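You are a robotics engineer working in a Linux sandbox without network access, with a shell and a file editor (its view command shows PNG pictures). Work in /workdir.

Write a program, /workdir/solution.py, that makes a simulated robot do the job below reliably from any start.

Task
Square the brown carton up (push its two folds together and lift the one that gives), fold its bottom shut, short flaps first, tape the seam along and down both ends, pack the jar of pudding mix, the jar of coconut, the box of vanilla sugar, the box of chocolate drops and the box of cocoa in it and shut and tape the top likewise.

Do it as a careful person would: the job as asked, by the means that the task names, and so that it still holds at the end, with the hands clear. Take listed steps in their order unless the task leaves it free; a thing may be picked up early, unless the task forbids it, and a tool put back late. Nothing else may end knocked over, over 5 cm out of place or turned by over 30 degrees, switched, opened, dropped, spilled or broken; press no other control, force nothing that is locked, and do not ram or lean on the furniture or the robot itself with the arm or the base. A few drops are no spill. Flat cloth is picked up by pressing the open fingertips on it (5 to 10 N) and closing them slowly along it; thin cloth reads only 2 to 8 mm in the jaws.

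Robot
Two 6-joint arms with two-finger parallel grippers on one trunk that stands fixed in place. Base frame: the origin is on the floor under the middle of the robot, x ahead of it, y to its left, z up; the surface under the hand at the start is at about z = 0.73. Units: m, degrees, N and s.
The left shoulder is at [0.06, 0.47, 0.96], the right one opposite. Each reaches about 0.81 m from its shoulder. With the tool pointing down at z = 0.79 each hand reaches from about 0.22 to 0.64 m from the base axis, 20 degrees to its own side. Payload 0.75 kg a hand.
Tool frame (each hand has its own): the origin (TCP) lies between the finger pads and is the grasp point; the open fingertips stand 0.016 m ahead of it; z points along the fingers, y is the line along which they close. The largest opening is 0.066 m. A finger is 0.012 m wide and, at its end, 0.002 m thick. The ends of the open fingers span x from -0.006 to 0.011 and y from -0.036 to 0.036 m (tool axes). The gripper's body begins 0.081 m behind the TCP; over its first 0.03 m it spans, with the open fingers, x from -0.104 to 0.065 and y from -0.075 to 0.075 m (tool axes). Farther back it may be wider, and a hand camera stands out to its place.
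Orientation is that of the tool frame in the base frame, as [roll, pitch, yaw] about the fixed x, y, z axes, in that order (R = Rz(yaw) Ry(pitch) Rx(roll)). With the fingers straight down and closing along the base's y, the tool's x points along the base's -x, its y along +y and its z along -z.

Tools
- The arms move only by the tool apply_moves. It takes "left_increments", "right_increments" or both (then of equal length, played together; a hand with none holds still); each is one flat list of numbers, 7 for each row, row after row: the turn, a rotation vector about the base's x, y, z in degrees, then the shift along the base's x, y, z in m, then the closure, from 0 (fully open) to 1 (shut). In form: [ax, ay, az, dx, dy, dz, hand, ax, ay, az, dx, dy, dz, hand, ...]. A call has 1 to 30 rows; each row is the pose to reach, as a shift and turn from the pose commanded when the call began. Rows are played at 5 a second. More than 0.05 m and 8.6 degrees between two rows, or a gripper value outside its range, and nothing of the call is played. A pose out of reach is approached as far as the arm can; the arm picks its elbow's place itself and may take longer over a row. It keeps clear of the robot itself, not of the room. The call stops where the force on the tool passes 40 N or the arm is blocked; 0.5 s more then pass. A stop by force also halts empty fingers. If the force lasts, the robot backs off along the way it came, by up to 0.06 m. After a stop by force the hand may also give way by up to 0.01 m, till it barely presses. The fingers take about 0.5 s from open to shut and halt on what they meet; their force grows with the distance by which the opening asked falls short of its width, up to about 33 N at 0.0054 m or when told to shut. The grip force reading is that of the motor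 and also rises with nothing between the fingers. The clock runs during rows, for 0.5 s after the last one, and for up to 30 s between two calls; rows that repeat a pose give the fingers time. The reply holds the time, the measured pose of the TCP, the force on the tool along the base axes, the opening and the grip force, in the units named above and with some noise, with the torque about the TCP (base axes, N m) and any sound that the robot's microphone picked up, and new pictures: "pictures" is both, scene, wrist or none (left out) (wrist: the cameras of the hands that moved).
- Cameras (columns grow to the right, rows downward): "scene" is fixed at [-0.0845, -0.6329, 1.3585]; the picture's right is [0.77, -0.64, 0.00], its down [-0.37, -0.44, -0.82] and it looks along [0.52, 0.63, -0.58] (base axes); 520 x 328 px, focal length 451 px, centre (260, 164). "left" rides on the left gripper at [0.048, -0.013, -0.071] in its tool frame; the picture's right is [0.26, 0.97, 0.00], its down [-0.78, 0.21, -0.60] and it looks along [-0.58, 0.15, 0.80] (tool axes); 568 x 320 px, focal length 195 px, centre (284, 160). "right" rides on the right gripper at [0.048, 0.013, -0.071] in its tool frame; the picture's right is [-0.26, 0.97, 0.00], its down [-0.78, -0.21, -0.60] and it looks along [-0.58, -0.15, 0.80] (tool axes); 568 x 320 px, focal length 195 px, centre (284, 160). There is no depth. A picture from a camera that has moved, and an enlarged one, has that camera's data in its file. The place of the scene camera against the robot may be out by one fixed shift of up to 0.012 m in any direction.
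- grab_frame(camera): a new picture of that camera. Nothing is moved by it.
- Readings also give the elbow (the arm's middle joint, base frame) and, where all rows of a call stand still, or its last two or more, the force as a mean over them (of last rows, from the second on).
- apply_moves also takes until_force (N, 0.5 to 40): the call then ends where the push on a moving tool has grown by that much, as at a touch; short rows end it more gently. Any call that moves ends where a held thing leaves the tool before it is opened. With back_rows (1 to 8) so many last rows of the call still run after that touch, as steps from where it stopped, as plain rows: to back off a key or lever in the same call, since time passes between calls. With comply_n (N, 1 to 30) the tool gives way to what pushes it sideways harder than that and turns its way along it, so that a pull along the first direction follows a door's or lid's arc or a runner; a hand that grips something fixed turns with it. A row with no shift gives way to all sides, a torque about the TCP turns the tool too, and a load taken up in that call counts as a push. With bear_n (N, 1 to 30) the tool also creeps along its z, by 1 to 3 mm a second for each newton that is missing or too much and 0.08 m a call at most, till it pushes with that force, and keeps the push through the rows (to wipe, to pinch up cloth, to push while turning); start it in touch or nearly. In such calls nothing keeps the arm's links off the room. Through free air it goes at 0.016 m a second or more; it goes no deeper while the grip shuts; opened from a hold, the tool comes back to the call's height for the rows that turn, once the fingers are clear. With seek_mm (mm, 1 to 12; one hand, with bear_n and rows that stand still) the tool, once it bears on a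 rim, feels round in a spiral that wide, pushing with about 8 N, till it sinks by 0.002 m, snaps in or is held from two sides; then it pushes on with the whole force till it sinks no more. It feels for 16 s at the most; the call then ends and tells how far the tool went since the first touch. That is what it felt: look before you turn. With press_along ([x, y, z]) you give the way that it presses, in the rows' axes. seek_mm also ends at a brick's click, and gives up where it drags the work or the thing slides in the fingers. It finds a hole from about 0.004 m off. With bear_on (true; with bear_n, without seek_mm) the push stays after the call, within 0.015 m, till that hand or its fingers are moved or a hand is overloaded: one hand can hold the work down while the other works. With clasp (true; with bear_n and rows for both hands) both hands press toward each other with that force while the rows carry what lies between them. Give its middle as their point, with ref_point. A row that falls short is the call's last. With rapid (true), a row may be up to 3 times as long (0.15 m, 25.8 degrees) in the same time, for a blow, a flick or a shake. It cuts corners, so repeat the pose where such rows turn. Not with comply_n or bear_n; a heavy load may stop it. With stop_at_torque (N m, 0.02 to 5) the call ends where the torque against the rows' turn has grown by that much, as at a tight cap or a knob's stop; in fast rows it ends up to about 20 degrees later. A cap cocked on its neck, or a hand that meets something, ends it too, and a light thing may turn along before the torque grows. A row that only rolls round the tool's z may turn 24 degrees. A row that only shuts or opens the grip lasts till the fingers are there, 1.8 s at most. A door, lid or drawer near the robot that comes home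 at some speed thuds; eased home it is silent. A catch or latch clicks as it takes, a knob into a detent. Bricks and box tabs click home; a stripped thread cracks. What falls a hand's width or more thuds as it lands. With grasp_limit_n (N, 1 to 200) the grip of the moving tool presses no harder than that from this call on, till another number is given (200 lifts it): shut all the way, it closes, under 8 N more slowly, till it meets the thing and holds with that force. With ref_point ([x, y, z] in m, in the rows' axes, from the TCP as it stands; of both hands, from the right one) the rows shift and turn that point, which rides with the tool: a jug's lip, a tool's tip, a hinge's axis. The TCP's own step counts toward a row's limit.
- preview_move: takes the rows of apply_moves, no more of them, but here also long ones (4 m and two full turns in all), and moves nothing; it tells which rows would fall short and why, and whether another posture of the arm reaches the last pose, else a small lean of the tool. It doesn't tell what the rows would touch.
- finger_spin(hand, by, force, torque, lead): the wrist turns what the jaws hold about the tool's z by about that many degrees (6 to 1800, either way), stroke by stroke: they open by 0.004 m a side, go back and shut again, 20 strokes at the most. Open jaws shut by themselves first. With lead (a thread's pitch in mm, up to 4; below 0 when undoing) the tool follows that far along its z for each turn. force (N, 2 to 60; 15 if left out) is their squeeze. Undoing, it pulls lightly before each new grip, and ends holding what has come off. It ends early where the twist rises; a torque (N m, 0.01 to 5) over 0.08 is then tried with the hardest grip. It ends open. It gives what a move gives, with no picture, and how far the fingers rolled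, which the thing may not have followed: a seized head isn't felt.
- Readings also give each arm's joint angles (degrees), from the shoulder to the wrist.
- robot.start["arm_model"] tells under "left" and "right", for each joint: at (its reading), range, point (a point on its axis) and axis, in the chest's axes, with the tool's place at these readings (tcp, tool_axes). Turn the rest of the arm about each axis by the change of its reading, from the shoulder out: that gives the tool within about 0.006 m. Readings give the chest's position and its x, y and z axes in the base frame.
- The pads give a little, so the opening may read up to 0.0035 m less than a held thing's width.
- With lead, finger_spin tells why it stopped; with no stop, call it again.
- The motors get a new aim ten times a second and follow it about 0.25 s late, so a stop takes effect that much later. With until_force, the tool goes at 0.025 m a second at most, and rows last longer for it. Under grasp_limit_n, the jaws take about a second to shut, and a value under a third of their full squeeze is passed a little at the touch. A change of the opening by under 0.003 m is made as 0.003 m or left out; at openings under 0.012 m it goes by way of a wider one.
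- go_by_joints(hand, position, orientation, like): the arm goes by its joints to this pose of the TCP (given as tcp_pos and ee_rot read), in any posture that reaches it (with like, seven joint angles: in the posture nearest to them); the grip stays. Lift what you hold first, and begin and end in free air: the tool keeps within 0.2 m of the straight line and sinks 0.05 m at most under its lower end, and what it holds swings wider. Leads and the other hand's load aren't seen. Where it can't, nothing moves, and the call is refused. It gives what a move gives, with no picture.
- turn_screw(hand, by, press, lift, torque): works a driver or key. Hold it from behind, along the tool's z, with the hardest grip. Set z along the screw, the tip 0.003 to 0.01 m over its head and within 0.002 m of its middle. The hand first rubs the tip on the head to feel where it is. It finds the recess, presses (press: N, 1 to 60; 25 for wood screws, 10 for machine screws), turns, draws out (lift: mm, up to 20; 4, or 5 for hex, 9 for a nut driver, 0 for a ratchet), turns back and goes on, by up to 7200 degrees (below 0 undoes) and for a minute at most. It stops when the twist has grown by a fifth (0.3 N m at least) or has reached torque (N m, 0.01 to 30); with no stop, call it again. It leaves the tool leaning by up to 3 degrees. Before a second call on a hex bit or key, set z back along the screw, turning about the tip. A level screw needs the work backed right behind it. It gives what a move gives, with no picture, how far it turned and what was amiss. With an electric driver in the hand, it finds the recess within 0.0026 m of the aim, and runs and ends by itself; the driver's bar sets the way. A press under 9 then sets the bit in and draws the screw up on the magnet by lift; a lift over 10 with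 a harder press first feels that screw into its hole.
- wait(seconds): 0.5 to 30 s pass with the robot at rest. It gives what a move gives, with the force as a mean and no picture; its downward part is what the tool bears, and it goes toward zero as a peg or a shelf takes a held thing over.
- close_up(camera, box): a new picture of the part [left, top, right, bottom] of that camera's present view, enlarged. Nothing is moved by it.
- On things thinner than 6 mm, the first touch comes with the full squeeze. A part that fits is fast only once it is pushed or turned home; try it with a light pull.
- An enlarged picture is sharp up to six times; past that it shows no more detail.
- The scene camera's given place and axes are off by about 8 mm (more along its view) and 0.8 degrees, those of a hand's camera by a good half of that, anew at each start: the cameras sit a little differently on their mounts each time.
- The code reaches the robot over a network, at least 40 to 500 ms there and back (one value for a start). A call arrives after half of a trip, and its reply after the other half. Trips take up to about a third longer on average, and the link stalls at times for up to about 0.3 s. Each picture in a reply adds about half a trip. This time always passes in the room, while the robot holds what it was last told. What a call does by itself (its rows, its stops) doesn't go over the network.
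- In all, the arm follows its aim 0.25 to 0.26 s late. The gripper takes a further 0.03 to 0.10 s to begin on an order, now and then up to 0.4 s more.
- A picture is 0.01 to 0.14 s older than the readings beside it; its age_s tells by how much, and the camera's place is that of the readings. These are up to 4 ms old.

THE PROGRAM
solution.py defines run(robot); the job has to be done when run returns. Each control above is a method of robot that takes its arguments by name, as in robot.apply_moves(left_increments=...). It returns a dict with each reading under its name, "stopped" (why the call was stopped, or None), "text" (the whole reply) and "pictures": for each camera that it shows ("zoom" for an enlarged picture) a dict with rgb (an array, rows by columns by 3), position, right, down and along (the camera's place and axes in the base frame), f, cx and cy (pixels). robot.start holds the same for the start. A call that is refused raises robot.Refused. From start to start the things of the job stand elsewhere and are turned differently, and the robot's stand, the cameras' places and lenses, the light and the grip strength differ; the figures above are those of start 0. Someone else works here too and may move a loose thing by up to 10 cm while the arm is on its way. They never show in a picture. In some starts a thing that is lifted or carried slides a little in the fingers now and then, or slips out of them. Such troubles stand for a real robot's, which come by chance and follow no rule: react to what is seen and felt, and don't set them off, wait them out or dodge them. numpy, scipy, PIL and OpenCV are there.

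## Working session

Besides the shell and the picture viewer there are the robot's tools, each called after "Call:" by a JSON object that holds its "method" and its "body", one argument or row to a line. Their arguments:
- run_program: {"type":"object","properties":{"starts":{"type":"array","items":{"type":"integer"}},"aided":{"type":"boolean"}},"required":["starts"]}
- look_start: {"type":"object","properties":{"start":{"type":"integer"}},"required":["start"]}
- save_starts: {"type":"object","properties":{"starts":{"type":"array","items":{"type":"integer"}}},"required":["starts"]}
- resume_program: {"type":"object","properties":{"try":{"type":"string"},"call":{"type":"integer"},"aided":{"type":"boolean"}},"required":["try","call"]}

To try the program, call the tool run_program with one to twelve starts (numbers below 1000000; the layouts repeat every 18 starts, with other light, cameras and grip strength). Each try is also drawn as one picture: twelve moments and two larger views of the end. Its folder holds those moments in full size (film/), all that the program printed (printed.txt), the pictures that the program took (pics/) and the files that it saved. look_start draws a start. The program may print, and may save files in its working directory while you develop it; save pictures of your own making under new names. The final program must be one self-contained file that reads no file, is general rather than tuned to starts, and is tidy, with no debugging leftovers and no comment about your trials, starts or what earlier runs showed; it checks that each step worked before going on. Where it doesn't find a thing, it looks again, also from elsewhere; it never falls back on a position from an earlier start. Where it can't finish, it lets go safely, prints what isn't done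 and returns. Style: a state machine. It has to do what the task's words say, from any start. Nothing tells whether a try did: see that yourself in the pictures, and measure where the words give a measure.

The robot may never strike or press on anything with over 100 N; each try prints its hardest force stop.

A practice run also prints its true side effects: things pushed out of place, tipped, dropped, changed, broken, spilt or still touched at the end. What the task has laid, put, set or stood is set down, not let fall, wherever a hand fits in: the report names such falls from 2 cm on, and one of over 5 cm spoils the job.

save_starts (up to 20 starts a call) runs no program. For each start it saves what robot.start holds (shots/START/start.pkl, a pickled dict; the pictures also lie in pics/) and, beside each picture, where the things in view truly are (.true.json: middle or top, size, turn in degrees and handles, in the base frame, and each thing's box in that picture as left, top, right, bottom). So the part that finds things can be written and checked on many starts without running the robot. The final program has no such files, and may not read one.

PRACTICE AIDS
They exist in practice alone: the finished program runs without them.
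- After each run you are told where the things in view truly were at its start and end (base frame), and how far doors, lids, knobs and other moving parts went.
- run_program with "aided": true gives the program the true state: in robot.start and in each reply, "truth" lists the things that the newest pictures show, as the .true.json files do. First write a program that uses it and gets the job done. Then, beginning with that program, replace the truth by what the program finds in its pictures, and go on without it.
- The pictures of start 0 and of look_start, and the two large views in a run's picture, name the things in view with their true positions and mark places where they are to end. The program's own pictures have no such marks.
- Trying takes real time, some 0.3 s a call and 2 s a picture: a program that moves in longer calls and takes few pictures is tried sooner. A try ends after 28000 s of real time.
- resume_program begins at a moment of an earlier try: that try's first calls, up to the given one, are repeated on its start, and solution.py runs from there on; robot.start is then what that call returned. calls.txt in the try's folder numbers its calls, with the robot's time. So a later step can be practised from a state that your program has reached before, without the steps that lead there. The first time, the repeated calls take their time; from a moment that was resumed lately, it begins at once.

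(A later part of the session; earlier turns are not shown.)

Call:
{"method": "run_program", "body": {
  "starts": [181,182,183,184,186,188,190,192,195,197,185,193]
}}

```text
start 181: the program ran to its end; ended at 1224 s after 641 calls; force stops 0; side effects: none; picture: runs/096_start181/film.png
truly, at the start (base frame, m): brown carton middle [0.348, -0.221, 0.732], turned -76.0 degrees; jar of pudding mix middle [0.57, 0.091, 0.763], turned -45.0 degrees; brown carton inside top [0.305, -0.232, 0.808], turned -76.0 degrees; jar of coconut middle [0.331, 0.013, 0.763], turned 103.0 degrees; box of vanilla sugar middle [0.553, -0.076, 0.748], turned 114.0 degrees; box of chocolate drops middle [0.441, 0.024, 0.749], turned -95.0 degrees; box of cocoa middle [0.309, 0.091, 0.761], turned -104.0 degrees; brown carton back top flap middle [0.471, -0.345, 0.741], turned to 0.0 degrees (shut 90.0, open 0.0); brown carton back wall middle [0.385, -0.367, 0.741], turned to 178.0 degrees (shut 90.0, open 0.0); brown carton back bottom flap middle [0.299, -0.389, 0.741], turned to 0.0 degrees (shut 90.0, open 0.0); brown carton front top flap middle [0.434, -0.199, 0.732], turned to 0.0 degrees (shut 90.0, open 0.0); brown carton left top flap middle [0.421, -0.166, 0.738], turned to 0.0 degrees (shut 90.0, open 0.0); carton leaflet middle [0.728, -0.344, 0.863], turned -97.0 degrees; brown carton left wall middle [0.339, -0.187, 0.738], turned to 2.0 degrees (shut 90.0, open 0.0); brown carton front bottom flap middle [0.262, -0.243, 0.732], turned to 0.0 degrees (shut 90.0, open 0.0); brown carton left bottom flap middle [0.257, -0.208, 0.738], turned to 0.0 degrees (shut 90.0, open 0.0)
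truly, at the end (base frame, m): brown carton middle [0.373, -0.202, 0.782], turned 147.0 degrees; brown carton front top flap middle [0.393, -0.17, 0.833], turned to 90.2 degrees (shut 90.0, open 0.0); red tape gun middle [0.414, -0.637, 0.759], turned 0.0 degrees; brown carton left top flap middle [0.473, -0.177, 0.829], turned to 90.0 degrees (shut 90.0, open 0.0); brown carton left wall middle [0.506, -0.196, 0.782], turned to 87.6 degrees (shut 90.0, open 0.0); brown carton right top flap middle [0.351, -0.094, 0.829], turned to 90.0 degrees (shut 90.0, open 0.0); brown carton back top flap middle [0.43, -0.102, 0.833], turned to 90.3 degrees (shut 90.0, open 0.0); brown carton right wall middle [0.318, -0.075, 0.782], turned to 87.6 degrees (shut 90.0, open 0.0); carton leaflet middle [0.728, -0.344, 0.863], turned -97.0 degrees; brown carton back wall middle [0.451, -0.07, 0.782], turned to 92.4 degrees (shut 90.0, open 0.0)
truly, parts that move: brown carton back top flap turns from 90 (shut) to 0 (open) degrees: 0 at the start, -75.2 to 90.5 on the way, 90.3 at the end; brown carton back wall turns from 90 (shut) to 0 (open) degrees: 178 at the start, 45 to 178 on the way, 92.4 at the end; brown carton back bottom flap turns from 90 (shut) to 0 (open) degrees: 0 at the start, -8.3 to 90.5 on the way, 90 at the end; brown carton front top flap turns from 90 (shut) to 0 (open) degrees: 0 at the start, -73.3 to 90.3 on the way, 90.2 at the end; brown carton left top flap turns from 90 (shut) to 0 (open) degrees: 0 at the start, -5.2 to 111.4 on the way, 90 at the end; brown carton left wall turns from 90 (shut) to 0 (open) degrees: 2 at the start, 2 to 135 on the way, 87.6 at the end; brown carton front bottom flap turns from 90 (shut) to 0 (open) degrees: 0 at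 the start, -3.1 to 90.3 on the way, 90 at the end; brown carton left bottom flap turns from 90 (shut) to 0 (open) degrees: 0 at the start, -6.9 to 132.3 on the way, 89.7 at the end
clear: the box of vanilla sugar is not in the fingers
tape: the tape has not taken everywhere
The carton is packed, shut and taped.

start 182: the program ran to its end; ended at 968 s after 518 calls; force stops 0; side effects: none; picture: runs/096_start182/film.png
truly, at the start (base frame, m): jar of pudding mix middle [0.364, 0.154, 0.763], turned 10.0 degrees; brown carton inside top [0.43, -0.065, 0.808], turned -90.0 degrees; jar of coconut middle [0.508, 0.354, 0.763], turned 98.0 degrees; box of vanilla sugar middle [0.673, 0.207, 0.748], turned -110.0 degrees; box of chocolate drops middle [0.559, 0.189, 0.749], turned 48.0 degrees; box of cocoa middle [0.37, 0.32, 0.761], turned -13.0 degrees; brown carton left bottom flap middle [0.39, -0.03, 0.738], turned to 0.0 degrees (shut 90.0, open 0.0); brown carton front bottom flap middle [0.386, -0.065, 0.732], turned to 0.0 degrees (shut 90.0, open 0.0); brown carton left wall middle [0.475, -0.03, 0.738], turned to 2.0 degrees (shut 90.0, open 0.0); brown carton back bottom flap middle [0.386, -0.215, 0.741], turned to 0.0 degrees (shut 90.0, open 0.0); brown carton back wall middle [0.475, -0.215, 0.741], turned to 178.0 degrees (shut 90.0, open 0.0); brown carton left top flap middle [0.56, -0.03, 0.738], turned to 0.0 degrees (shut 90.0, open 0.0); brown carton front top flap middle [0.564, -0.065, 0.732], turned to 0.0 degrees (shut 90.0, open 0.0); brown carton back top flap middle [0.564, -0.215, 0.741], turned to 0.0 degrees (shut 90.0, open 0.0)
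truly, at the end (base frame, m): brown carton middle [0.388, -0.203, 0.782], turned 148.0 degrees; red tape gun middle [0.508, -0.485, 0.759], turned 8.0 degrees; brown carton front top flap middle [0.408, -0.17, 0.833], turned to 90.2 degrees (shut 90.0, open 0.0); brown carton left wall middle [0.521, -0.194, 0.782], turned to 87.6 degrees (shut 90.0, open 0.0); brown carton right top flap middle [0.363, -0.096, 0.829], turned to 90.0 degrees (shut 90.0, open 0.0); brown carton back top flap middle [0.443, -0.101, 0.833], turned to 90.3 degrees (shut 90.0, open 0.0); brown carton right wall middle [0.33, -0.077, 0.782], turned to 87.6 degrees (shut 90.0, open 0.0); brown carton back wall middle [0.463, -0.069, 0.782], turned to 92.4 degrees (shut 90.0, open 0.0)
truly, parts that move: brown carton left bottom flap turns from 90 (shut) to 0 (open) degrees: 0 at the start, -8 to 131.8 on the way, 89.7 at the end; brown carton front bottom flap turns from 90 (shut) to 0 (open) degrees: 0 at the start, -5.1 to 90.3 on the way, 90 at the end; brown carton left wall turns from 90 (shut) to 0 (open) degrees: 2 at the start, 2 to 135 on the way, 87.6 at the end; brown carton back bottom flap turns from 90 (shut) to 0 (open) degrees: 0 at the start, -9.5 to 90.5 on the way, 90 at the end; brown carton back wall turns from 90 (shut) to 0 (open) degrees: 178 at the start, 45 to 178 on the way, 92.4 at the end; brown carton left top flap turns from 90 (shut) to 0 (open) degrees: 0 at the start, -5 to 110.1 on the way, 90 at the end; brown carton front top flap turns from 90 (shut) to 0 (open) degrees: 0 at the start, -77 to 90.3 on the way, 90.2 at the end; brown carton back top flap turns from 90 (shut) to 0 (open) degrees: 0 at the start, -78.2 to 90.6 on the way, 90.3 at the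 end
The carton is packed, shut and taped.

start 183: the program ran to its end; ended at 1136 s after 608 calls; force stops 4, the hardest at 40 N; side effects: none; picture: runs/096_start183/film.png
truly, at the start (base frame, m): brown carton middle [0.294, -0.153, 0.732], turned -88.0 degrees; jar of pudding mix middle [0.489, 0.02, 0.763], turned -91.0 degrees; brown carton inside top [0.25, -0.155, 0.808], turned -88.0 degrees; jar of coconut middle [0.369, 0.117, 0.763], turned -114.0 degrees; box of vanilla sugar middle [0.352, 0.02, 0.748], turned -91.0 degrees; box of chocolate drops middle [0.548, 0.14, 0.749], turned 109.0 degrees; box of cocoa middle [0.339, 0.207, 0.761], turned -154.0 degrees; carton leaflet middle [0.637, -0.24, 0.863], turned -91.0 degrees; brown carton back top flap middle [0.389, -0.299, 0.741], turned to 0.0 degrees (shut 90.0, open 0.0); brown carton back wall middle [0.3, -0.303, 0.741], turned to 178.0 degrees (shut 90.0, open 0.0); brown carton front top flap middle [0.383, -0.149, 0.732], turned to 0.0 degrees (shut 90.0, open 0.0); brown carton left top flap middle [0.378, -0.114, 0.738], turned to 0.0 degrees (shut 90.0, open 0.0); brown carton back bottom flap middle [0.211, -0.306, 0.741], turned to 0.0 degrees (shut 90.0, open 0.0); brown carton left wall middle [0.293, -0.118, 0.738], turned to 2.0 degrees (shut 90.0, open 0.0); red tape gun middle [0.465, -0.576, 0.759], turned -8.0 degrees; brown carton left bottom flap middle [0.208, -0.121, 0.738], turned to 0.0 degrees (shut 90.0, open 0.0)
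truly, at the end (base frame, m): brown carton middle [0.367, -0.196, 0.782], turned 150.0 degrees; red tape gun middle [0.469, -0.58, 0.759], turned -9.0 degrees; brown carton front top flap middle [0.386, -0.163, 0.833], turned to 90.2 degrees (shut 90.0, open 0.0); brown carton left top flap middle [0.466, -0.167, 0.829], turned to 90.0 degrees (shut 90.0, open 0.0); brown carton left wall middle [0.499, -0.185, 0.782], turned to 87.7 degrees (shut 90.0, open 0.0); brown carton right top flap middle [0.34, -0.09, 0.829], turned to 90.0 degrees (shut 90.0, open 0.0); brown carton back top flap middle [0.42, -0.093, 0.833], turned to 90.3 degrees (shut 90.0, open 0.0); carton leaflet middle [0.651, -0.243, 0.863], turned -94.0 degrees; brown carton right wall middle [0.306, -0.072, 0.782], turned to 87.7 degrees (shut 90.0, open 0.0); brown carton back wall middle [0.439, -0.061, 0.782], turned to 92.3 degrees (shut 90.0, open 0.0)
truly, parts that move: brown carton back top flap turns from 90 (shut) to 0 (open) degrees: 0 at the start, -74.3 to 90.7 on the way, 90.3 at the end; brown carton back wall turns from 90 (shut) to 0 (open) degrees: 178 at the start, 45 to 178 on the way, 92.3 at the end; brown carton front top flap turns from 90 (shut) to 0 (open) degrees: 0 at the start, -77.3 to 90.3 on the way, 90.2 at the end; brown carton left top flap turns from 90 (shut) to 0 (open) degrees: 0 at the start, -4.9 to 110.6 on the way, 90 at the end; brown carton back bottom flap turns from 90 (shut) to 0 (open) degrees: 0 at the start, -9.1 to 90.5 on the way, 90 at the end; brown carton left wall turns from 90 (shut) to 0 (open) degrees: 2 at the start, 2 to 135 on the way, 87.7 at the end; brown carton left bottom flap turns from 90 (shut) to 0 (open) degrees: 0 at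 the start, -6.6 to 132.7 on the way, 89.7 at the end; brown carton front bottom flap turns from 90 (shut) to 0 (open) degrees: 0 at the start, -2.8 to 90.3 on the way, 90 at the end
squeeze: stopped in row 27 (right hand): the force on the tool passed its limit at 40 N (the readings are from after the stop); the commanded pose is now the measured one
squeeze: stopped in row 20 (right hand): the force on the tool passed its limit at 40 N (the readings are from after the stop); the commanded pose is now the measured one
squeeze: stopped in row 20 (right hand): the force on the tool passed its limit at 40 N (the readings are from after the stop); the commanded pose is now the measured one
squeeze: stopped in row 20 (right hand): the force on the tool passed its limit at 40 N (the readings are from after the stop); the commanded pose is now the measured one
fetch_gun: stopped in row 6 (right hand): the held thing left the tool; the commanded pose is now the measured one
The carton is packed, shut and taped.

start 184: the program ran to its end; ended at 1031 s after 519 calls; force stops 0; side effects: none; picture: runs/096_start184/film.png
truly, at the start (base frame, m): brown carton middle [0.397, -0.267, 0.732], turned -94.0 degrees; jar of pudding mix middle [0.28, 0.176, 0.763], turned 153.0 degrees; brown carton inside top [0.352, -0.264, 0.808], turned -94.0 degrees; jar of coconut middle [0.367, 0.196, 0.763], turned 3.0 degrees; box of vanilla sugar middle [0.393, 0.018, 0.748], turned -107.0 degrees; box of chocolate drops middle [0.465, 0.025, 0.749], turned 101.0 degrees; box of cocoa middle [0.558, 0.048, 0.761], turned 88.0 degrees; brown carton left bottom flap middle [0.314, -0.226, 0.738], turned to 0.0 degrees (shut 90.0, open 0.0); brown carton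 front bottom flap middle [0.308, -0.261, 0.732], turned to 0.0 degrees (shut 90.0, open 0.0); brown carton left wall middle [0.399, -0.232, 0.738], turned to 2.0 degrees (shut 90.0, open 0.0); brown carton back bottom flap middle [0.298, -0.41, 0.741], turned to 0.0 degrees (shut 90.0, open 0.0); brown carton left top flap middle [0.484, -0.237, 0.738], turned to 0.0 degrees (shut 90.0, open 0.0); brown carton back wall middle [0.387, -0.416, 0.741], turned to 178.0 degrees (shut 90.0, open 0.0); brown carton front top flap middle [0.485, -0.273, 0.732], turned to 0.0 degrees (shut 90.0, open 0.0); brown carton back top flap middle [0.475, -0.422, 0.741], turned to 0.0 degrees (shut 90.0, open 0.0)
truly, at the end (base frame, m): brown carton middle [0.378, -0.197, 0.782], turned 147.0 degrees; red tape gun middle [0.41, -0.633, 0.759], turned 9.0 degrees; brown carton front top flap middle [0.398, -0.165, 0.833], turned to 90.2 degrees (shut 90.0, open 0.0); brown carton left top flap middle [0.478, -0.172, 0.829], turned to 90.0 degrees (shut 90.0, open 0.0); brown carton left wall middle [0.511, -0.191, 0.782], turned to 87.6 degrees (shut 90.0, open 0.0); brown carton right top flap middle [0.355, -0.09, 0.829], turned to 90.0 degrees (shut 90.0, open 0.0); brown carton back top flap middle [0.435, -0.097, 0.833], turned to 90.3 degrees (shut 90.0, open 0.0); carton leaflet middle [0.704, -0.29, 0.863], turned -90.0 degrees; brown carton right wall middle [0.323, -0.07, 0.782], turned to 87.6 degrees (shut 90.0, open 0.0); brown carton back wall middle [0.456, -0.065, 0.782], turned to 92.4 degrees (shut 90.0, open 0.0)
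truly, parts that move: brown carton left bottom flap turns from 90 (shut) to 0 (open) degrees: 0 at the start, -9.3 to 132.4 on the way, 89.7 at the end; brown carton front bottom flap turns from 90 (shut) to 0 (open) degrees: 0 at the start, -4.1 to 90.3 on the way, 90 at the end; brown carton left wall turns from 90 (shut) to 0 (open) degrees: 2 at the start, 2 to 135 on the way, 87.6 at the end; brown carton back bottom flap turns from 90 (shut) to 0 (open) degrees: 0 at the start, -8.5 to 90.5 on the way, 90 at the end; brown carton left top flap turns from 90 (shut) to 0 (open) degrees: 0 at the start, -5 to 109.9 on the way, 90 at the end; brown carton back wall turns from 90 (shut) to 0 (open) degrees: 178 at the start, 45 to 178 on the way, 92.4 at the end; brown carton front top flap turns from 90 (shut) to 0 (open) degrees: 0 at the start, -75.9 to 90.3 on the way, 90.2 at the end; brown carton back top flap turns from 90 (shut) to 0 (open) degrees: 0 at the start, -72.4 to 90.6 on the way, 90.3 at the end
The carton is packed, shut and taped.

start 186: the program ran to its end; ended at 1224 s after 591 calls; force stops 0; side effects: none; picture: runs/096_start186/film.png
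truly, at the start (base frame, m): brown carton middle [0.478, -0.082, 0.732], turned -80.0 degrees; jar of pudding mix middle [0.309, 0.116, 0.763], turned 13.0 degrees; brown carton inside top [0.434, -0.089, 0.808], turned -80.0 degrees; jar of coconut middle [0.399, 0.283, 0.763], turned 140.0 degrees; box of vanilla sugar middle [0.414, 0.16, 0.748], turned -124.0 degrees; box of chocolate drops middle [0.633, 0.155, 0.749], turned 112.0 degrees; box of cocoa middle [0.583, 0.255, 0.761], turned 130.0 degrees; brown carton left bottom flap middle [0.388, -0.062, 0.738], turned to 0.0 degrees (shut 90.0, open 0.0); brown carton front bottom flap middle [0.391, -0.097, 0.732], turned to 0.0 degrees (shut 90.0, open 0.0); brown carton left wall middle [0.472, -0.047, 0.738], turned to 2.0 degrees (shut 90.0, open 0.0); brown carton back bottom flap middle [0.416, -0.245, 0.741], turned to 0.0 degrees (shut 90.0, open 0.0); brown carton back wall middle [0.503, -0.23, 0.741], turned to 178.0 degrees (shut 90.0, open 0.0); brown carton left top flap middle [0.556, -0.033, 0.738], turned to 0.0 degrees (shut 90.0, open 0.0); brown carton front top flap middle [0.566, -0.067, 0.732], turned to 0.0 degrees (shut 90.0, open 0.0); brown carton back top flap middle [0.591, -0.215, 0.741], turned to 0.0 degrees (shut 90.0, open 0.0)
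truly, at the end (base frame, m): brown carton middle [0.371, -0.195, 0.782], turned 148.0 degrees; red tape gun middle [0.442, -0.492, 0.759], turned 25.0 degrees; brown carton front top flap middle [0.391, -0.163, 0.833], turned to 90.2 degrees (shut 90.0, open 0.0); brown carton left top flap middle [0.471, -0.169, 0.829], turned to 90.0 degrees (shut 90.0, open 0.0); brown carton left wall middle [0.504, -0.188, 0.782], turned to 87.7 degrees (shut 90.0, open 0.0); brown carton right top flap middle [0.347, -0.088, 0.829], turned to 90.0 degrees (shut 90.0, open 0.0); brown carton back top flap middle [0.427, -0.095, 0.833], turned to 90.3 degrees (shut 90.0, open 0.0); brown carton right wall middle [0.314, -0.069, 0.782], turned to 87.7 degrees (shut 90.0, open 0.0); brown carton back wall middle [0.447, -0.062, 0.782], turned to 92.3 degrees (shut 90.0, open 0.0)
truly, parts that move: brown carton left bottom flap turns from 90 (shut) to 0 (open) degrees: 0 at the start, -6.3 to 132.5 on the way, 89.7 at the end; brown carton front bottom flap turns from 90 (shut) to 0 (open) degrees: 0 at the start, -4.2 to 90.5 on the way, 90 at the end; brown carton left wall turns from 90 (shut) to 0 (open) degrees: 2 at the start, 2 to 135 on the way, 87.7 at the end; brown carton back bottom flap turns from 90 (shut) to 0 (open) degrees: 0 at the start, -7.9 to 90.5 on the way, 90 at the end; brown carton back wall turns from 90 (shut) to 0 (open) degrees: 178 at the start, 45 to 178 on the way, 92.3 at the end; brown carton left top flap turns from 90 (shut) to 0 (open) degrees: 0 at the start, -5.3 to 110.5 on the way, 90 at the end; brown carton front top flap turns from 90 (shut) to 0 (open) degrees: 0 at the start, -75.2 to 90.3 on the way, 90.2 at the end; brown carton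 back top flap turns from 90 (shut) to 0 (open) degrees: 0 at the start, -75.3 to 90.4 on the way, 90.3 at the end
clear: stopped in row 5 (left hand): the held thing left the tool; the commanded pose is now the measured one
clear: stopped in row 5 (left hand): the held thing left the tool; the commanded pose is now the measured one
clear: stopped in row 5 (left hand): the held thing left the tool; the commanded pose is now the measured one
The carton is packed, shut and taped.

start 188: the program ran to its end; ended at 1108 s after 547 calls; force stops 0; side effects: none; picture: runs/096_start188/film.png
truly, at the start (base frame, m): brown carton middle [0.388, -0.12, 0.732], turned -94.0 degrees; jar of pudding mix middle [0.469, 0.168, 0.763], turned -107.0 degrees; brown carton inside top [0.343, -0.117, 0.808], turned -94.0 degrees; jar of coconut middle [0.322, 0.051, 0.763], turned 66.0 degrees; box of vanilla sugar middle [0.427, 0.044, 0.748], turned -156.0 degrees; box of chocolate drops middle [0.319, 0.199, 0.749], turned -146.0 degrees; box of cocoa middle [0.552, 0.012, 0.761], turned 34.0 degrees; brown carton back wall middle [0.377, -0.269, 0.741], turned to 178.0 degrees (shut 90.0, open 0.0); brown carton back bottom flap middle [0.289, -0.263, 0.741], turned to 0.0 degrees (shut 90.0, open 0.0); brown carton left wall middle [0.39, -0.085, 0.738], turned to 2.0 degrees (shut 90.0, open 0.0); brown carton front bottom flap middle [0.299, -0.114, 0.732], turned to 0.0 degrees (shut 90.0, open 0.0); brown carton back top flap middle [0.466, -0.276, 0.741], turned to 0.0 degrees (shut 90.0, open 0.0); brown carton left bottom flap middle [0.306, -0.079, 0.738], turned to 0.0 degrees (shut 90.0, open 0.0); brown carton front top flap middle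 [0.477, -0.126, 0.732], turned to 0.0 degrees (shut 90.0, open 0.0); brown carton left top flap middle [0.475, -0.091, 0.738], turned to 0.0 degrees (shut 90.0, open 0.0); red tape gun middle [0.436, -0.532, 0.759], turned -9.0 degrees
truly, at the end (base frame, m): brown carton middle [0.365, -0.198, 0.782], turned 147.0 degrees; red tape gun middle [0.443, -0.55, 0.759], turned -26.0 degrees; brown carton front top flap middle [0.386, -0.166, 0.833], turned to 90.2 degrees (shut 90.0, open 0.0); brown carton left top flap middle [0.467, -0.173, 0.829], turned to 90.0 degrees (shut 90.0, open 0.0); brown carton left wall middle [0.499, -0.192, 0.782], turned to 88.3 degrees (shut 90.0, open 0.0); brown carton right top flap middle [0.344, -0.091, 0.829], turned to 90.0 degrees (shut 90.0, open 0.0); brown carton back top flap middle [0.424, -0.098, 0.833], turned to 90.3 degrees (shut 90.0, open 0.0); brown carton right wall middle [0.311, -0.072, 0.782], turned to 88.3 degrees (shut 90.0, open 0.0); brown carton back wall middle [0.445, -0.066, 0.782], turned to 91.7 degrees (shut 90.0, open 0.0)
truly, parts that move: brown carton back wall turns from 90 (shut) to 0 (open) degrees: 178 at the start, 45 to 178 on the way, 91.7 at the end; brown carton back bottom flap turns from 90 (shut) to 0 (open) degrees: 0 at the start, -7.1 to 90.7 on the way, 90 at the end; brown carton left wall turns from 90 (shut) to 0 (open) degrees: 2 at the start, 2 to 135 on the way, 88.3 at the end; brown carton front bottom flap turns from 90 (shut) to 0 (open) degrees: 0 at the start, -3.8 to 90.3 on the way, 90 at the end; brown carton back top flap turns from 90 (shut) to 0 (open) degrees: 0 at the start, -76.7 to 90.6 on the way, 90.3 at the end; brown carton left bottom flap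 turns from 90 (shut) to 0 (open) degrees: 0 at the start, -7.3 to 132.2 on the way, 89.7 at the end; brown carton front top flap turns from 90 (shut) to 0 (open) degrees: 0 at the start, -78.8 to 90.3 on the way, 90.2 at the end; brown carton left top flap turns from 90 (shut) to 0 (open) degrees: 0 at the start, -5.1 to 111.2 on the way, 90 at the end
The carton is packed, shut and taped.

start 190: the program ran to its end; ended at 1242 s after 541 calls; force stops 0; side effects: none; picture: runs/096_start190/film.png
truly, at the start (base frame, m): brown carton middle [0.32, -0.133, 0.732], turned -74.0 degrees; jar of pudding mix middle [0.298, 0.097, 0.763], turned -29.0 degrees; brown carton inside top [0.277, -0.145, 0.808], turned -74.0 degrees; jar of coconut middle [0.477, 0.241, 0.763], turned 162.0 degrees; box of vanilla sugar middle [0.518, 0.142, 0.748], turned 174.0 degrees; box of chocolate drops middle [0.368, 0.21, 0.749], turned 81.0 degrees; box of cocoa middle [0.458, 0.059, 0.761], turned 12.0 degrees; brown carton left bottom flap middle [0.228, -0.122, 0.738], turned to 0.0 degrees (shut 90.0, open 0.0); brown carton left wall middle [0.31, -0.1, 0.738], turned to 2.0 degrees (shut 90.0, open 0.0); brown carton front bottom flap middle [0.234, -0.157, 0.732], turned to 0.0 degrees (shut 90.0, open 0.0); brown carton left top flap middle [0.392, -0.077, 0.738], turned to 0.0 degrees (shut 90.0, open 0.0); brown carton front top flap middle [0.405, -0.11, 0.732], turned to 0.0 degrees (shut 90.0, open 0.0); brown carton back bottom flap middle [0.274, -0.302, 0.741], turned to 0.0 degrees (shut 90.0, open 0.0); brown carton back wall middle [0.36, -0.278, 0.741], turned to 178.0 degrees (shut 90.0, open 0.0); brown carton back top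 flap middle [0.445, -0.254, 0.741], turned to 0.0 degrees (shut 90.0, open 0.0)
truly, at the end (base frame, m): brown carton middle [0.366, -0.204, 0.782], turned 148.0 degrees; red tape gun middle [0.43, -0.458, 0.759], turned 14.0 degrees; brown carton front top flap middle [0.386, -0.172, 0.833], turned to 90.2 degrees (shut 90.0, open 0.0); brown carton left top flap middle [0.467, -0.178, 0.829], turned to 90.0 degrees (shut 90.0, open 0.0); brown carton left wall middle [0.5, -0.198, 0.782], turned to 88.3 degrees (shut 90.0, open 0.0); brown carton right top flap middle [0.343, -0.098, 0.829], turned to 90.0 degrees (shut 90.0, open 0.0); brown carton back top flap middle [0.424, -0.104, 0.833], turned to 90.3 degrees (shut 90.0, open 0.0); brown carton right wall middle [0.31, -0.078, 0.782], turned to 88.3 degrees (shut 90.0, open 0.0); brown carton back wall middle [0.444, -0.072, 0.782], turned to 91.7 degrees (shut 90.0, open 0.0)
truly, parts that move: brown carton left bottom flap turns from 90 (shut) to 0 (open) degrees: 0 at the start, -6.3 to 132.1 on the way, 89.7 at the end; brown carton left wall turns from 90 (shut) to 0 (open) degrees: 2 at the start, 2 to 135 on the way, 88.3 at the end; brown carton front bottom flap turns from 90 (shut) to 0 (open) degrees: 0 at the start, -4.2 to 90.3 on the way, 90 at the end; brown carton left top flap turns from 90 (shut) to 0 (open) degrees: 0 at the start, -4.9 to 109.7 on the way, 90 at the end; brown carton front top flap turns from 90 (shut) to 0 (open) degrees: 0 at the start, -76.4 to 90.3 on the way, 90.2 at the end; brown carton back bottom flap turns from 90 (shut) to 0 (open) degrees: 0 at the start, -8.7 to 90.7 on the way, 90 at the end; brown carton back wall turns from 90 (shut) to 0 (open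) degrees: 178 at the start, 45 to 178 on the way, 91.7 at the end; brown carton back top flap turns from 90 (shut) to 0 (open) degrees: 0 at the start, -79.6 to 90.6 on the way, 90.3 at the end
pack: the box of chocolate drops is not in the fingers
The carton is packed, shut and taped.

start 192: the program ran to its end; ended at 1080 s after 538 calls; force stops 0; side effects: none; picture: runs/096_start192/film.png
truly, at the start (base frame, m): brown carton middle [0.398, -0.211, 0.732], turned -103.0 degrees; jar of pudding mix middle [0.446, 0.033, 0.763], turned -50.0 degrees; brown carton inside top [0.355, -0.201, 0.808], turned -103.0 degrees; jar of coconut middle [0.326, 0.256, 0.763], turned 143.0 degrees; box of vanilla sugar middle [0.569, -0.057, 0.748], turned -37.0 degrees; box of chocolate drops middle [0.565, 0.143, 0.749], turned 172.0 degrees; box of cocoa middle [0.327, 0.155, 0.761], turned 54.0 degrees; brown carton back top flap middle [0.452, -0.376, 0.741], turned to 0.0 degrees (shut 90.0, open 0.0); brown carton back wall middle [0.366, -0.357, 0.741], turned to 178.0 degrees (shut 90.0, open 0.0); brown carton front top flap middle [0.485, -0.23, 0.732], turned to 0.0 degrees (shut 90.0, open 0.0); brown carton left top flap middle [0.489, -0.195, 0.738], turned to 0.0 degrees (shut 90.0, open 0.0); brown carton left wall middle [0.406, -0.176, 0.738], turned to 2.0 degrees (shut 90.0, open 0.0); brown carton back bottom flap middle [0.279, -0.338, 0.741], turned to 0.0 degrees (shut 90.0, open 0.0); brown carton front bottom flap middle [0.312, -0.191, 0.732], turned to 0.0 degrees (shut 90.0, open 0.0); brown carton left bottom flap middle [0.323, -0.158, 0.738], turned to 0.0 degrees (shut 90.0, open 0.0); red tape gun middle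 [0.494, -0.615, 0.759], turned 17.0 degrees
truly, at the end (base frame, m): brown carton middle [0.374, -0.196, 0.782], turned 147.0 degrees; brown carton front top flap middle [0.395, -0.164, 0.833], turned to 90.2 degrees (shut 90.0, open 0.0); brown carton left top flap middle [0.474, -0.171, 0.829], turned to 90.0 degrees (shut 90.0, open 0.0); red tape gun middle [0.499, -0.617, 0.759], turned 17.0 degrees; brown carton left wall middle [0.507, -0.19, 0.782], turned to 87.5 degrees (shut 90.0, open 0.0); brown carton right top flap middle [0.352, -0.088, 0.829], turned to 90.0 degrees (shut 90.0, open 0.0); brown carton back top flap middle [0.432, -0.095, 0.833], turned to 90.3 degrees (shut 90.0, open 0.0); brown carton right wall middle [0.319, -0.069, 0.782], turned to 87.5 degrees (shut 90.0, open 0.0); brown carton back wall middle [0.452, -0.063, 0.782], turned to 92.5 degrees (shut 90.0, open 0.0)
truly, parts that move: brown carton back top flap turns from 90 (shut) to 0 (open) degrees: 0 at the start, -76.4 to 90.5 on the way, 90.3 at the end; brown carton back wall turns from 90 (shut) to 0 (open) degrees: 178 at the start, 45 to 178 on the way, 92.5 at the end; brown carton front top flap turns from 90 (shut) to 0 (open) degrees: 0 at the start, -75.6 to 90.3 on the way, 90.2 at the end; brown carton left top flap turns from 90 (shut) to 0 (open) degrees: 0 at the start, -5.2 to 110.5 on the way, 90 at the end; brown carton left wall turns from 90 (shut) to 0 (open) degrees: 2 at the start, 2 to 135 on the way, 87.5 at the end; brown carton back bottom flap turns from 90 (shut) to 0 (open) degrees: 0 at the start, -8.1 to 90.5 on the way, 90 at the end; brown carton front bottom flap turns from 90 (shut) to 0 (open) degrees: 0 at the start, -3.9 to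 90.4 on the way, 90 at the end; brown carton left bottom flap turns from 90 (shut) to 0 (open) degrees: 0 at the start, -7.7 to 131.8 on the way, 89.7 at the end
The carton is packed, shut and taped.

start 195: the program ran to its end; ended at 1030 s after 519 calls; force stops 0; side effects: none; picture: runs/096_start195/film.png
truly, at the start (base frame, m): jar of pudding mix middle [0.342, 0.039, 0.763], turned -177.0 degrees; brown carton inside top [0.366, -0.17, 0.808], turned -85.0 degrees; jar of coconut middle [0.458, 0.146, 0.763], turned 45.0 degrees; box of vanilla sugar middle [0.339, 0.197, 0.748], turned 158.0 degrees; box of chocolate drops middle [0.631, 0.171, 0.749], turned 46.0 degrees; box of cocoa middle [0.504, 0.269, 0.761], turned -164.0 degrees; brown carton left bottom flap middle [0.322, -0.139, 0.738], turned to 0.0 degrees (shut 90.0, open 0.0); brown carton front bottom flap middle [0.322, -0.174, 0.732], turned to 0.0 degrees (shut 90.0, open 0.0); brown carton left wall middle [0.407, -0.131, 0.738], turned to 2.0 degrees (shut 90.0, open 0.0); brown carton left top flap middle [0.491, -0.123, 0.738], turned to 0.0 degrees (shut 90.0, open 0.0); brown carton back bottom flap middle [0.335, -0.323, 0.741], turned to 0.0 degrees (shut 90.0, open 0.0); brown carton front top flap middle [0.499, -0.158, 0.732], turned to 0.0 degrees (shut 90.0, open 0.0); brown carton back wall middle [0.423, -0.315, 0.741], turned to 178.0 degrees (shut 90.0, open 0.0); brown carton back top flap middle [0.512, -0.307, 0.741], turned to 0.0 degrees (shut 90.0, open 0.0)
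truly, at the end (base frame, m): brown carton middle [0.372, -0.203, 0.782], turned 148.0 degrees; brown carton front top flap middle [0.392, -0.17, 0.833], turned to 90.2 degrees (shut 90.0, open 0.0); brown carton left top flap middle [0.472, -0.175, 0.829], turned to 90.0 degrees (shut 90.0, open 0.0); red tape gun middle [0.541, -0.571, 0.759], turned 0.0 degrees; brown carton right top flap middle [0.348, -0.096, 0.829], turned to 90.0 degrees (shut 90.0, open 0.0); brown carton back top flap middle [0.427, -0.101, 0.833], turned to 90.3 degrees (shut 90.0, open 0.0); brown carton right wall middle [0.315, -0.077, 0.782], turned to 87.6 degrees (shut 90.0, open 0.0); brown carton back wall middle [0.448, -0.069, 0.782], turned to 92.4 degrees (shut 90.0, open 0.0)
truly, parts that move: brown carton left bottom flap turns from 90 (shut) to 0 (open) degrees: 0 at the start, -7.8 to 131.8 on the way, 89.7 at the end; brown carton front bottom flap turns from 90 (shut) to 0 (open) degrees: 0 at the start, -2.1 to 90.3 on the way, 90 at the end; brown carton left wall turns from 90 (shut) to 0 (open) degrees: 2 at the start, 2 to 135 on the way, 87.6 at the end; brown carton left top flap turns from 90 (shut) to 0 (open) degrees: 0 at the start, -5.2 to 109.8 on the way, 90 at the end; brown carton back bottom flap turns from 90 (shut) to 0 (open) degrees: 0 at the start, -9.8 to 90.7 on the way, 90 at the end; brown carton front top flap turns from 90 (shut) to 0 (open) degrees: 0 at the start, -75.3 to 90.3 on the way, 90.2 at the end; brown carton back wall turns from 90 (shut) to 0 (open) degrees: 178 at the start, 45 to 178 on the way, 92.4 at the end; brown carton back top flap turns from 90 (shut) to 0 (open) degrees: 0 at the start, -77.9 to 90.6 on the way,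 90.3 at the end
The carton is packed, shut and taped.

start 197: the program ran to its end; ended at 1179 s after 512 calls; force stops 0; side effects: none; picture: runs/096_start197/film.png
truly, at the start (base frame, m): brown carton middle [0.354, -0.101, 0.732], turned -69.0 degrees; jar of pudding mix middle [0.527, 0.218, 0.763], turned -101.0 degrees; brown carton inside top [0.313, -0.117, 0.808], turned -69.0 degrees; jar of coconut middle [0.375, 0.29, 0.763], turned 97.0 degrees; box of vanilla sugar middle [0.503, 0.121, 0.748], turned 121.0 degrees; box of chocolate drops middle [0.394, 0.097, 0.749], turned -15.0 degrees; box of cocoa middle [0.32, 0.208, 0.761], turned 119.0 degrees; brown carton left wall middle [0.342, -0.068, 0.738], turned to 2.0 degrees (shut 90.0, open 0.0); brown carton left bottom flap middle [0.263, -0.098, 0.738], turned to 0.0 degrees (shut 90.0, open 0.0); brown carton front bottom flap middle [0.272, -0.132, 0.732], turned to 0.0 degrees (shut 90.0, open 0.0); brown carton back wall middle [0.408, -0.24, 0.741], turned to 178.0 degrees (shut 90.0, open 0.0); brown carton back bottom flap middle [0.325, -0.272, 0.741], turned to 0.0 degrees (shut 90.0, open 0.0); brown carton left top flap middle [0.421, -0.037, 0.738], turned to 0.0 degrees (shut 90.0, open 0.0); brown carton front top flap middle [0.437, -0.069, 0.732], turned to 0.0 degrees (shut 90.0, open 0.0); brown carton back top flap middle [0.491, -0.208, 0.741], turned to 0.0 degrees (shut 90.0, open 0.0)
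truly, at the end (base frame, m): brown carton middle [0.375, -0.196, 0.782], turned 148.0 degrees; red tape gun middle [0.489, -0.58, 0.759], turned 6.0 degrees; brown carton front top flap middle [0.395, -0.164, 0.833], turned to 90.2 degrees (shut 90.0, open 0.0); brown carton left top flap middle [0.475, -0.17, 0.829], turned to 90.0 degrees (shut 90.0, open 0.0); brown carton right top flap middle [0.352, -0.089, 0.829], turned to 90.0 degrees (shut 90.0, open 0.0); brown carton back top flap middle [0.432, -0.095, 0.833], turned to 90.3 degrees (shut 90.0, open 0.0); brown carton right wall middle [0.319, -0.069, 0.782], turned to 87.7 degrees (shut 90.0, open 0.0); brown carton back wall middle [0.452, -0.063, 0.782], turned to 92.3 degrees (shut 90.0, open 0.0)
truly, parts that move: brown carton left wall turns from 90 (shut) to 0 (open) degrees: 2 at the start, 2 to 135 on the way, 87.7 at the end; brown carton left bottom flap turns from 90 (shut) to 0 (open) degrees: 0 at the start, -8.6 to 132.2 on the way, 89.7 at the end; brown carton front bottom flap turns from 90 (shut) to 0 (open) degrees: 0 at the start, -4.3 to 90.3 on the way, 90.1 at the end; brown carton back wall turns from 90 (shut) to 0 (open) degrees: 178 at the start, 45 to 178 on the way, 92.3 at the end; brown carton back bottom flap turns from 90 (shut) to 0 (open) degrees: 0 at the start, -10.2 to 90.6 on the way, 90 at the end; brown carton left top flap turns from 90 (shut) to 0 (open) degrees: 0 at the start, -4.3 to 110 on the way, 90 at the end; brown carton front top flap turns from 90 (shut) to 0 (open) degrees: 0 at the start, -76.4 to 90.3 on the way, 90.2 at the end; brown carton back top flap turns from 90 (shut) to 0 (open) degrees: 0 at the start, -77.8 to 90.6 on the way,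 90.3 at the end
The carton is packed, shut and taped.

start 185: the program ran to its end; ended at 1240 s after 514 calls; force stops 0; side effects: none; picture: runs/096_start185/film.png
truly, at the start (base frame, m): brown carton middle [0.363, -0.14, 0.732], turned -86.0 degrees; jar of pudding mix middle [0.359, 0.111, 0.763], turned -153.0 degrees; brown carton inside top [0.319, -0.143, 0.808], turned -86.0 degrees; jar of coconut middle [0.374, 0.202, 0.763], turned 153.0 degrees; box of vanilla sugar middle [0.48, 0.06, 0.748], turned -127.0 degrees; box of chocolate drops middle [0.502, 0.17, 0.749], turned -12.0 degrees; box of cocoa middle [0.506, 0.253, 0.761], turned -93.0 degrees; brown carton left bottom flap middle [0.276, -0.11, 0.738], turned to 0.0 degrees (shut 90.0, open 0.0); brown carton left wall middle [0.361, -0.105, 0.738], turned to 2.0 degrees (shut 90.0, open 0.0); brown carton front bottom flap middle [0.274, -0.146, 0.732], turned to 0.0 degrees (shut 90.0, open 0.0); brown carton left top flap middle [0.446, -0.099, 0.738], turned to 0.0 degrees (shut 90.0, open 0.0); brown carton front top flap middle [0.452, -0.134, 0.732], turned to 0.0 degrees (shut 90.0, open 0.0); brown carton back bottom flap middle [0.284, -0.295, 0.741], turned to 0.0 degrees (shut 90.0, open 0.0); brown carton back wall middle [0.373, -0.29, 0.741], turned to 178.0 degrees (shut 90.0, open 0.0); brown carton back top flap middle [0.461, -0.284, 0.741], turned to 0.0 degrees (shut 90.0, open 0.0)
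truly, at the end (base frame, m): brown carton middle [0.367, -0.207, 0.782], turned 147.0 degrees; red tape gun middle [0.467, -0.518, 0.759], turned 7.0 degrees; brown carton front top flap middle [0.388, -0.175, 0.833], turned to 90.2 degrees (shut 90.0, open 0.0); brown carton left top flap middle [0.468, -0.183, 0.829], turned to 90.0 degrees (shut 90.0, open 0.0); brown carton left wall middle [0.501, -0.202, 0.782], turned to 87.7 degrees (shut 90.0, open 0.0); brown carton right top flap middle [0.346, -0.099, 0.829], turned to 90.0 degrees (shut 90.0, open 0.0); brown carton back top flap middle [0.426, -0.107, 0.833], turned to 90.3 degrees (shut 90.0, open 0.0); brown carton right wall middle [0.314, -0.079, 0.782], turned to 87.7 degrees (shut 90.0, open 0.0); brown carton back wall middle [0.447, -0.075, 0.782], turned to 92.3 degrees (shut 90.0, open 0.0)
truly, parts that move: brown carton left bottom flap turns from 90 (shut) to 0 (open) degrees: 0 at the start, -7.2 to 132.3 on the way, 89.7 at the end; brown carton left wall turns from 90 (shut) to 0 (open) degrees: 2 at the start, 2 to 135 on the way, 87.7 at the end; brown carton front bottom flap turns from 90 (shut) to 0 (open) degrees: 0 at the start, -3.7 to 90.3 on the way, 90 at the end; brown carton left top flap turns from 90 (shut) to 0 (open) degrees: 0 at the start, -5.2 to 111.1 on the way, 90 at the end; brown carton front top flap turns from 90 (shut) to 0 (open) degrees: 0 at the start, -77 to 90.3 on the way, 90.2 at the end; brown carton back bottom flap turns from 90 (shut) to 0 (open) degrees: 0 at the start, -8.7 to 90.6 on the way, 90 at the end; brown carton back wall turns from 90 (shut) to 0 (open) degrees: 178 at the start, 45 to 178 on the way, 92.3 at the end; brown carton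 back top flap turns from 90 (shut) to 0 (open) degrees: 0 at the start, -74.7 to 90.6 on the way, 90.3 at the end
clear: the jar of pudding mix is not in the fingers
The carton is packed, shut and taped.

start 193: the program ran to its end; ended at 1118 s after 571 calls; force stops 1, the hardest at 40 N; side effects: none; picture: runs/096_start193/film.png
truly, at the start (base frame, m): brown carton middle [0.357, -0.221, 0.732], turned -65.0 degrees; jar of pudding mix middle [0.447, 0.21, 0.763], turned 8.0 degrees; brown carton inside top [0.316, -0.24, 0.808], turned -65.0 degrees; jar of coconut middle [0.365, 0.203, 0.763], turned 172.0 degrees; box of vanilla sugar middle [0.324, -0.023, 0.748], turned 168.0 degrees; box of chocolate drops middle [0.446, 0.015, 0.749], turned 99.0 degrees; box of cocoa middle [0.564, 0.204, 0.761], turned -123.0 degrees; brown carton left wall middle [0.342, -0.189, 0.738], turned to 2.0 degrees (shut 90.0, open 0.0); brown carton back wall middle [0.42, -0.357, 0.741], turned to 178.0 degrees (shut 90.0, open 0.0); brown carton left bottom flap middle [0.265, -0.225, 0.738], turned to 0.0 degrees (shut 90.0, open 0.0); brown carton left top flap middle [0.419, -0.154, 0.738], turned to 0.0 degrees (shut 90.0, open 0.0); brown carton front bottom flap middle [0.276, -0.259, 0.732], turned to 0.0 degrees (shut 90.0, open 0.0); brown carton front top flap middle [0.437, -0.184, 0.732], turned to 0.0 degrees (shut 90.0, open 0.0); brown carton back bottom flap middle [0.339, -0.395, 0.741], turned to 0.0 degrees (shut 90.0, open 0.0); brown carton back top flap middle [0.501, -0.32, 0.741], turned to 0.0 degrees (shut 90.0, open 0.0)
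truly, at the end (base frame, m): brown carton middle [0.369, -0.201, 0.782], turned 148.0 degrees; brown carton front top flap middle [0.389, -0.169, 0.833], turned to 90.2 degrees (shut 90.0, open 0.0); brown carton left top flap middle [0.468, -0.175, 0.829], turned to 90.0 degrees (shut 90.0, open 0.0); red tape gun middle [0.464, -0.646, 0.759], turned -2.0 degrees; brown carton left wall middle [0.502, -0.194, 0.782], turned to 87.6 degrees (shut 90.0, open 0.0); brown carton right top flap middle [0.345, -0.094, 0.829], turned to 90.0 degrees (shut 90.0, open 0.0); brown carton back top flap middle [0.425, -0.1, 0.833], turned to 90.3 degrees (shut 90.0, open 0.0); brown carton right wall middle [0.312, -0.075, 0.782], turned to 87.6 degrees (shut 90.0, open 0.0); brown carton back wall middle [0.445, -0.068, 0.782], turned to 92.4 degrees (shut 90.0, open 0.0)
truly, parts that move: brown carton left wall turns from 90 (shut) to 0 (open) degrees: 2 at the start, 2 to 135 on the way, 87.6 at the end; brown carton back wall turns from 90 (shut) to 0 (open) degrees: 178 at the start, 45 to 178 on the way, 92.4 at the end; brown carton left bottom flap turns from 90 (shut) to 0 (open) degrees: 0 at the start, -8 to 131.9 on the way, 89.7 at the end; brown carton left top flap turns from 90 (shut) to 0 (open) degrees: 0 at the start, -5 to 109.8 on the way, 90 at the end; brown carton front bottom flap turns from 90 (shut) to 0 (open) degrees: 0 at the start, -2.9 to 90.3 on the way, 90 at the end; brown carton front top flap turns from 90 (shut) to 0 (open) degrees: 0 at the start, -77.8 to 90.3 on the way, 90.2 at the end; brown carton back bottom flap turns from 90 (shut) to 0 (open) degrees: 0 at the start, -8.2 to 90.5 on the way, 90 at the end; brown carton back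 top flap turns from 90 (shut) to 0 (open) degrees: 0 at the start, -76 to 90.6 on the way, 90.3 at the end
clear: stopped in row 3 (left hand): the force on the tool passed its limit at 40 N (the readings are from after the stop); the commanded pose is now the measured one
pack: stopped in row 5 (left hand): the held thing left the tool; the commanded pose is now the measured one
The carton is packed, shut and taped.
```

```bash
cd /workdir; ls runs | tail -20; ls runs/096_start183; cmp solution.py final_096.py && echo same
```

```text
092_start118
093_start1
093_start10
093_start6
094_start1
094_start10
095_start10
095_start19
096_start181
096_start182
096_start183
096_start184
096_start185
096_start186
096_start188
096_start190
096_start192
096_start193
096_start195
096_start197
calls.txt
film
film.png
pics
printed.txt
solution.py
same
```

```bash
cd /workdir; ls runs/096_start183/film; cat mont.py; cat runs/096_start183/printed.txt; python - <<'E'
from PIL import Image
import glob
for f in sorted(glob.glob('runs/096_start183/film/*'))+['runs/096_start183/film.png']: print(f, Image.open(f).size)
E
```

```text
00_0s.png
01_59s.png
02_157s.png
03_232s.png
04_350s.png
05_472s.png
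06_637s.png
07_711s.png
08_863s.png
09_982s.png
10_1128s.png
11_1136s.png
import sys,cv2,numpy as np
ims=[cv2.imread(f) for f in sys.argv[2:]]; cols=int(sys.argv[1]); w=1280//cols
ims=[cv2.resize(i,(w,int(w*0.62)),interpolation=cv2.INTER_CUBIC) for i in ims]
ims=[(255*(i/255.)**0.7).astype(np.uint8) for i in ims]
while len(ims)%cols: ims.append(ims[0]*0)
cv2.imwrite('/workdir/m.png',np.vstack([np.hstack(ims[i:i+cols]) for i in range(0,len(ims),cols)]))
squeeze: stopped in row 27 (right hand): the force on the tool passed its limit at 40 N (the readings are from after the stop); the commanded pose is now the measured one
squeeze: stopped in row 20 (right hand): the force on the tool passed its limit at 40 N (the readings are from after the stop); the commanded pose is now the measured one
squeeze: stopped in row 20 (right hand): the force on the tool passed its limit at 40 N (the readings are from after the stop); the commanded pose is now the measured one
squeeze: stopped in row 20 (right hand): the force on the tool passed its limit at 40 N (the readings are from after the stop); the commanded pose is now the measured one
fetch_gun: stopped in row 6 (right hand): the held thing left the tool; the commanded pose is now the measured one
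The carton is packed, shut and taped.
runs/096_start183/film/00_0s.png (640, 400)
runs/096_start183/film/01_59s.png (640, 400)
runs/096_start183/film/02_157s.png (640, 400)
runs/096_start183/film/03_232s.png (640, 400)
runs/096_start183/film/04_350s.png (640, 400)
runs/096_start183/film/05_472s.png (640, 400)
runs/096_start183/film/06_637s.png (640, 400)
runs/096_start183/film/07_711s.png (640, 400)
runs/096_start183/film/08_863s.png (640, 400)
runs/096_start183/film/09_982s.png (640, 400)
runs/096_start183/film/10_1128s.png (640, 400)
runs/096_start183/film/11_1136s.png (640, 400)
runs/096_start183/film.png (1280, 1000)
```

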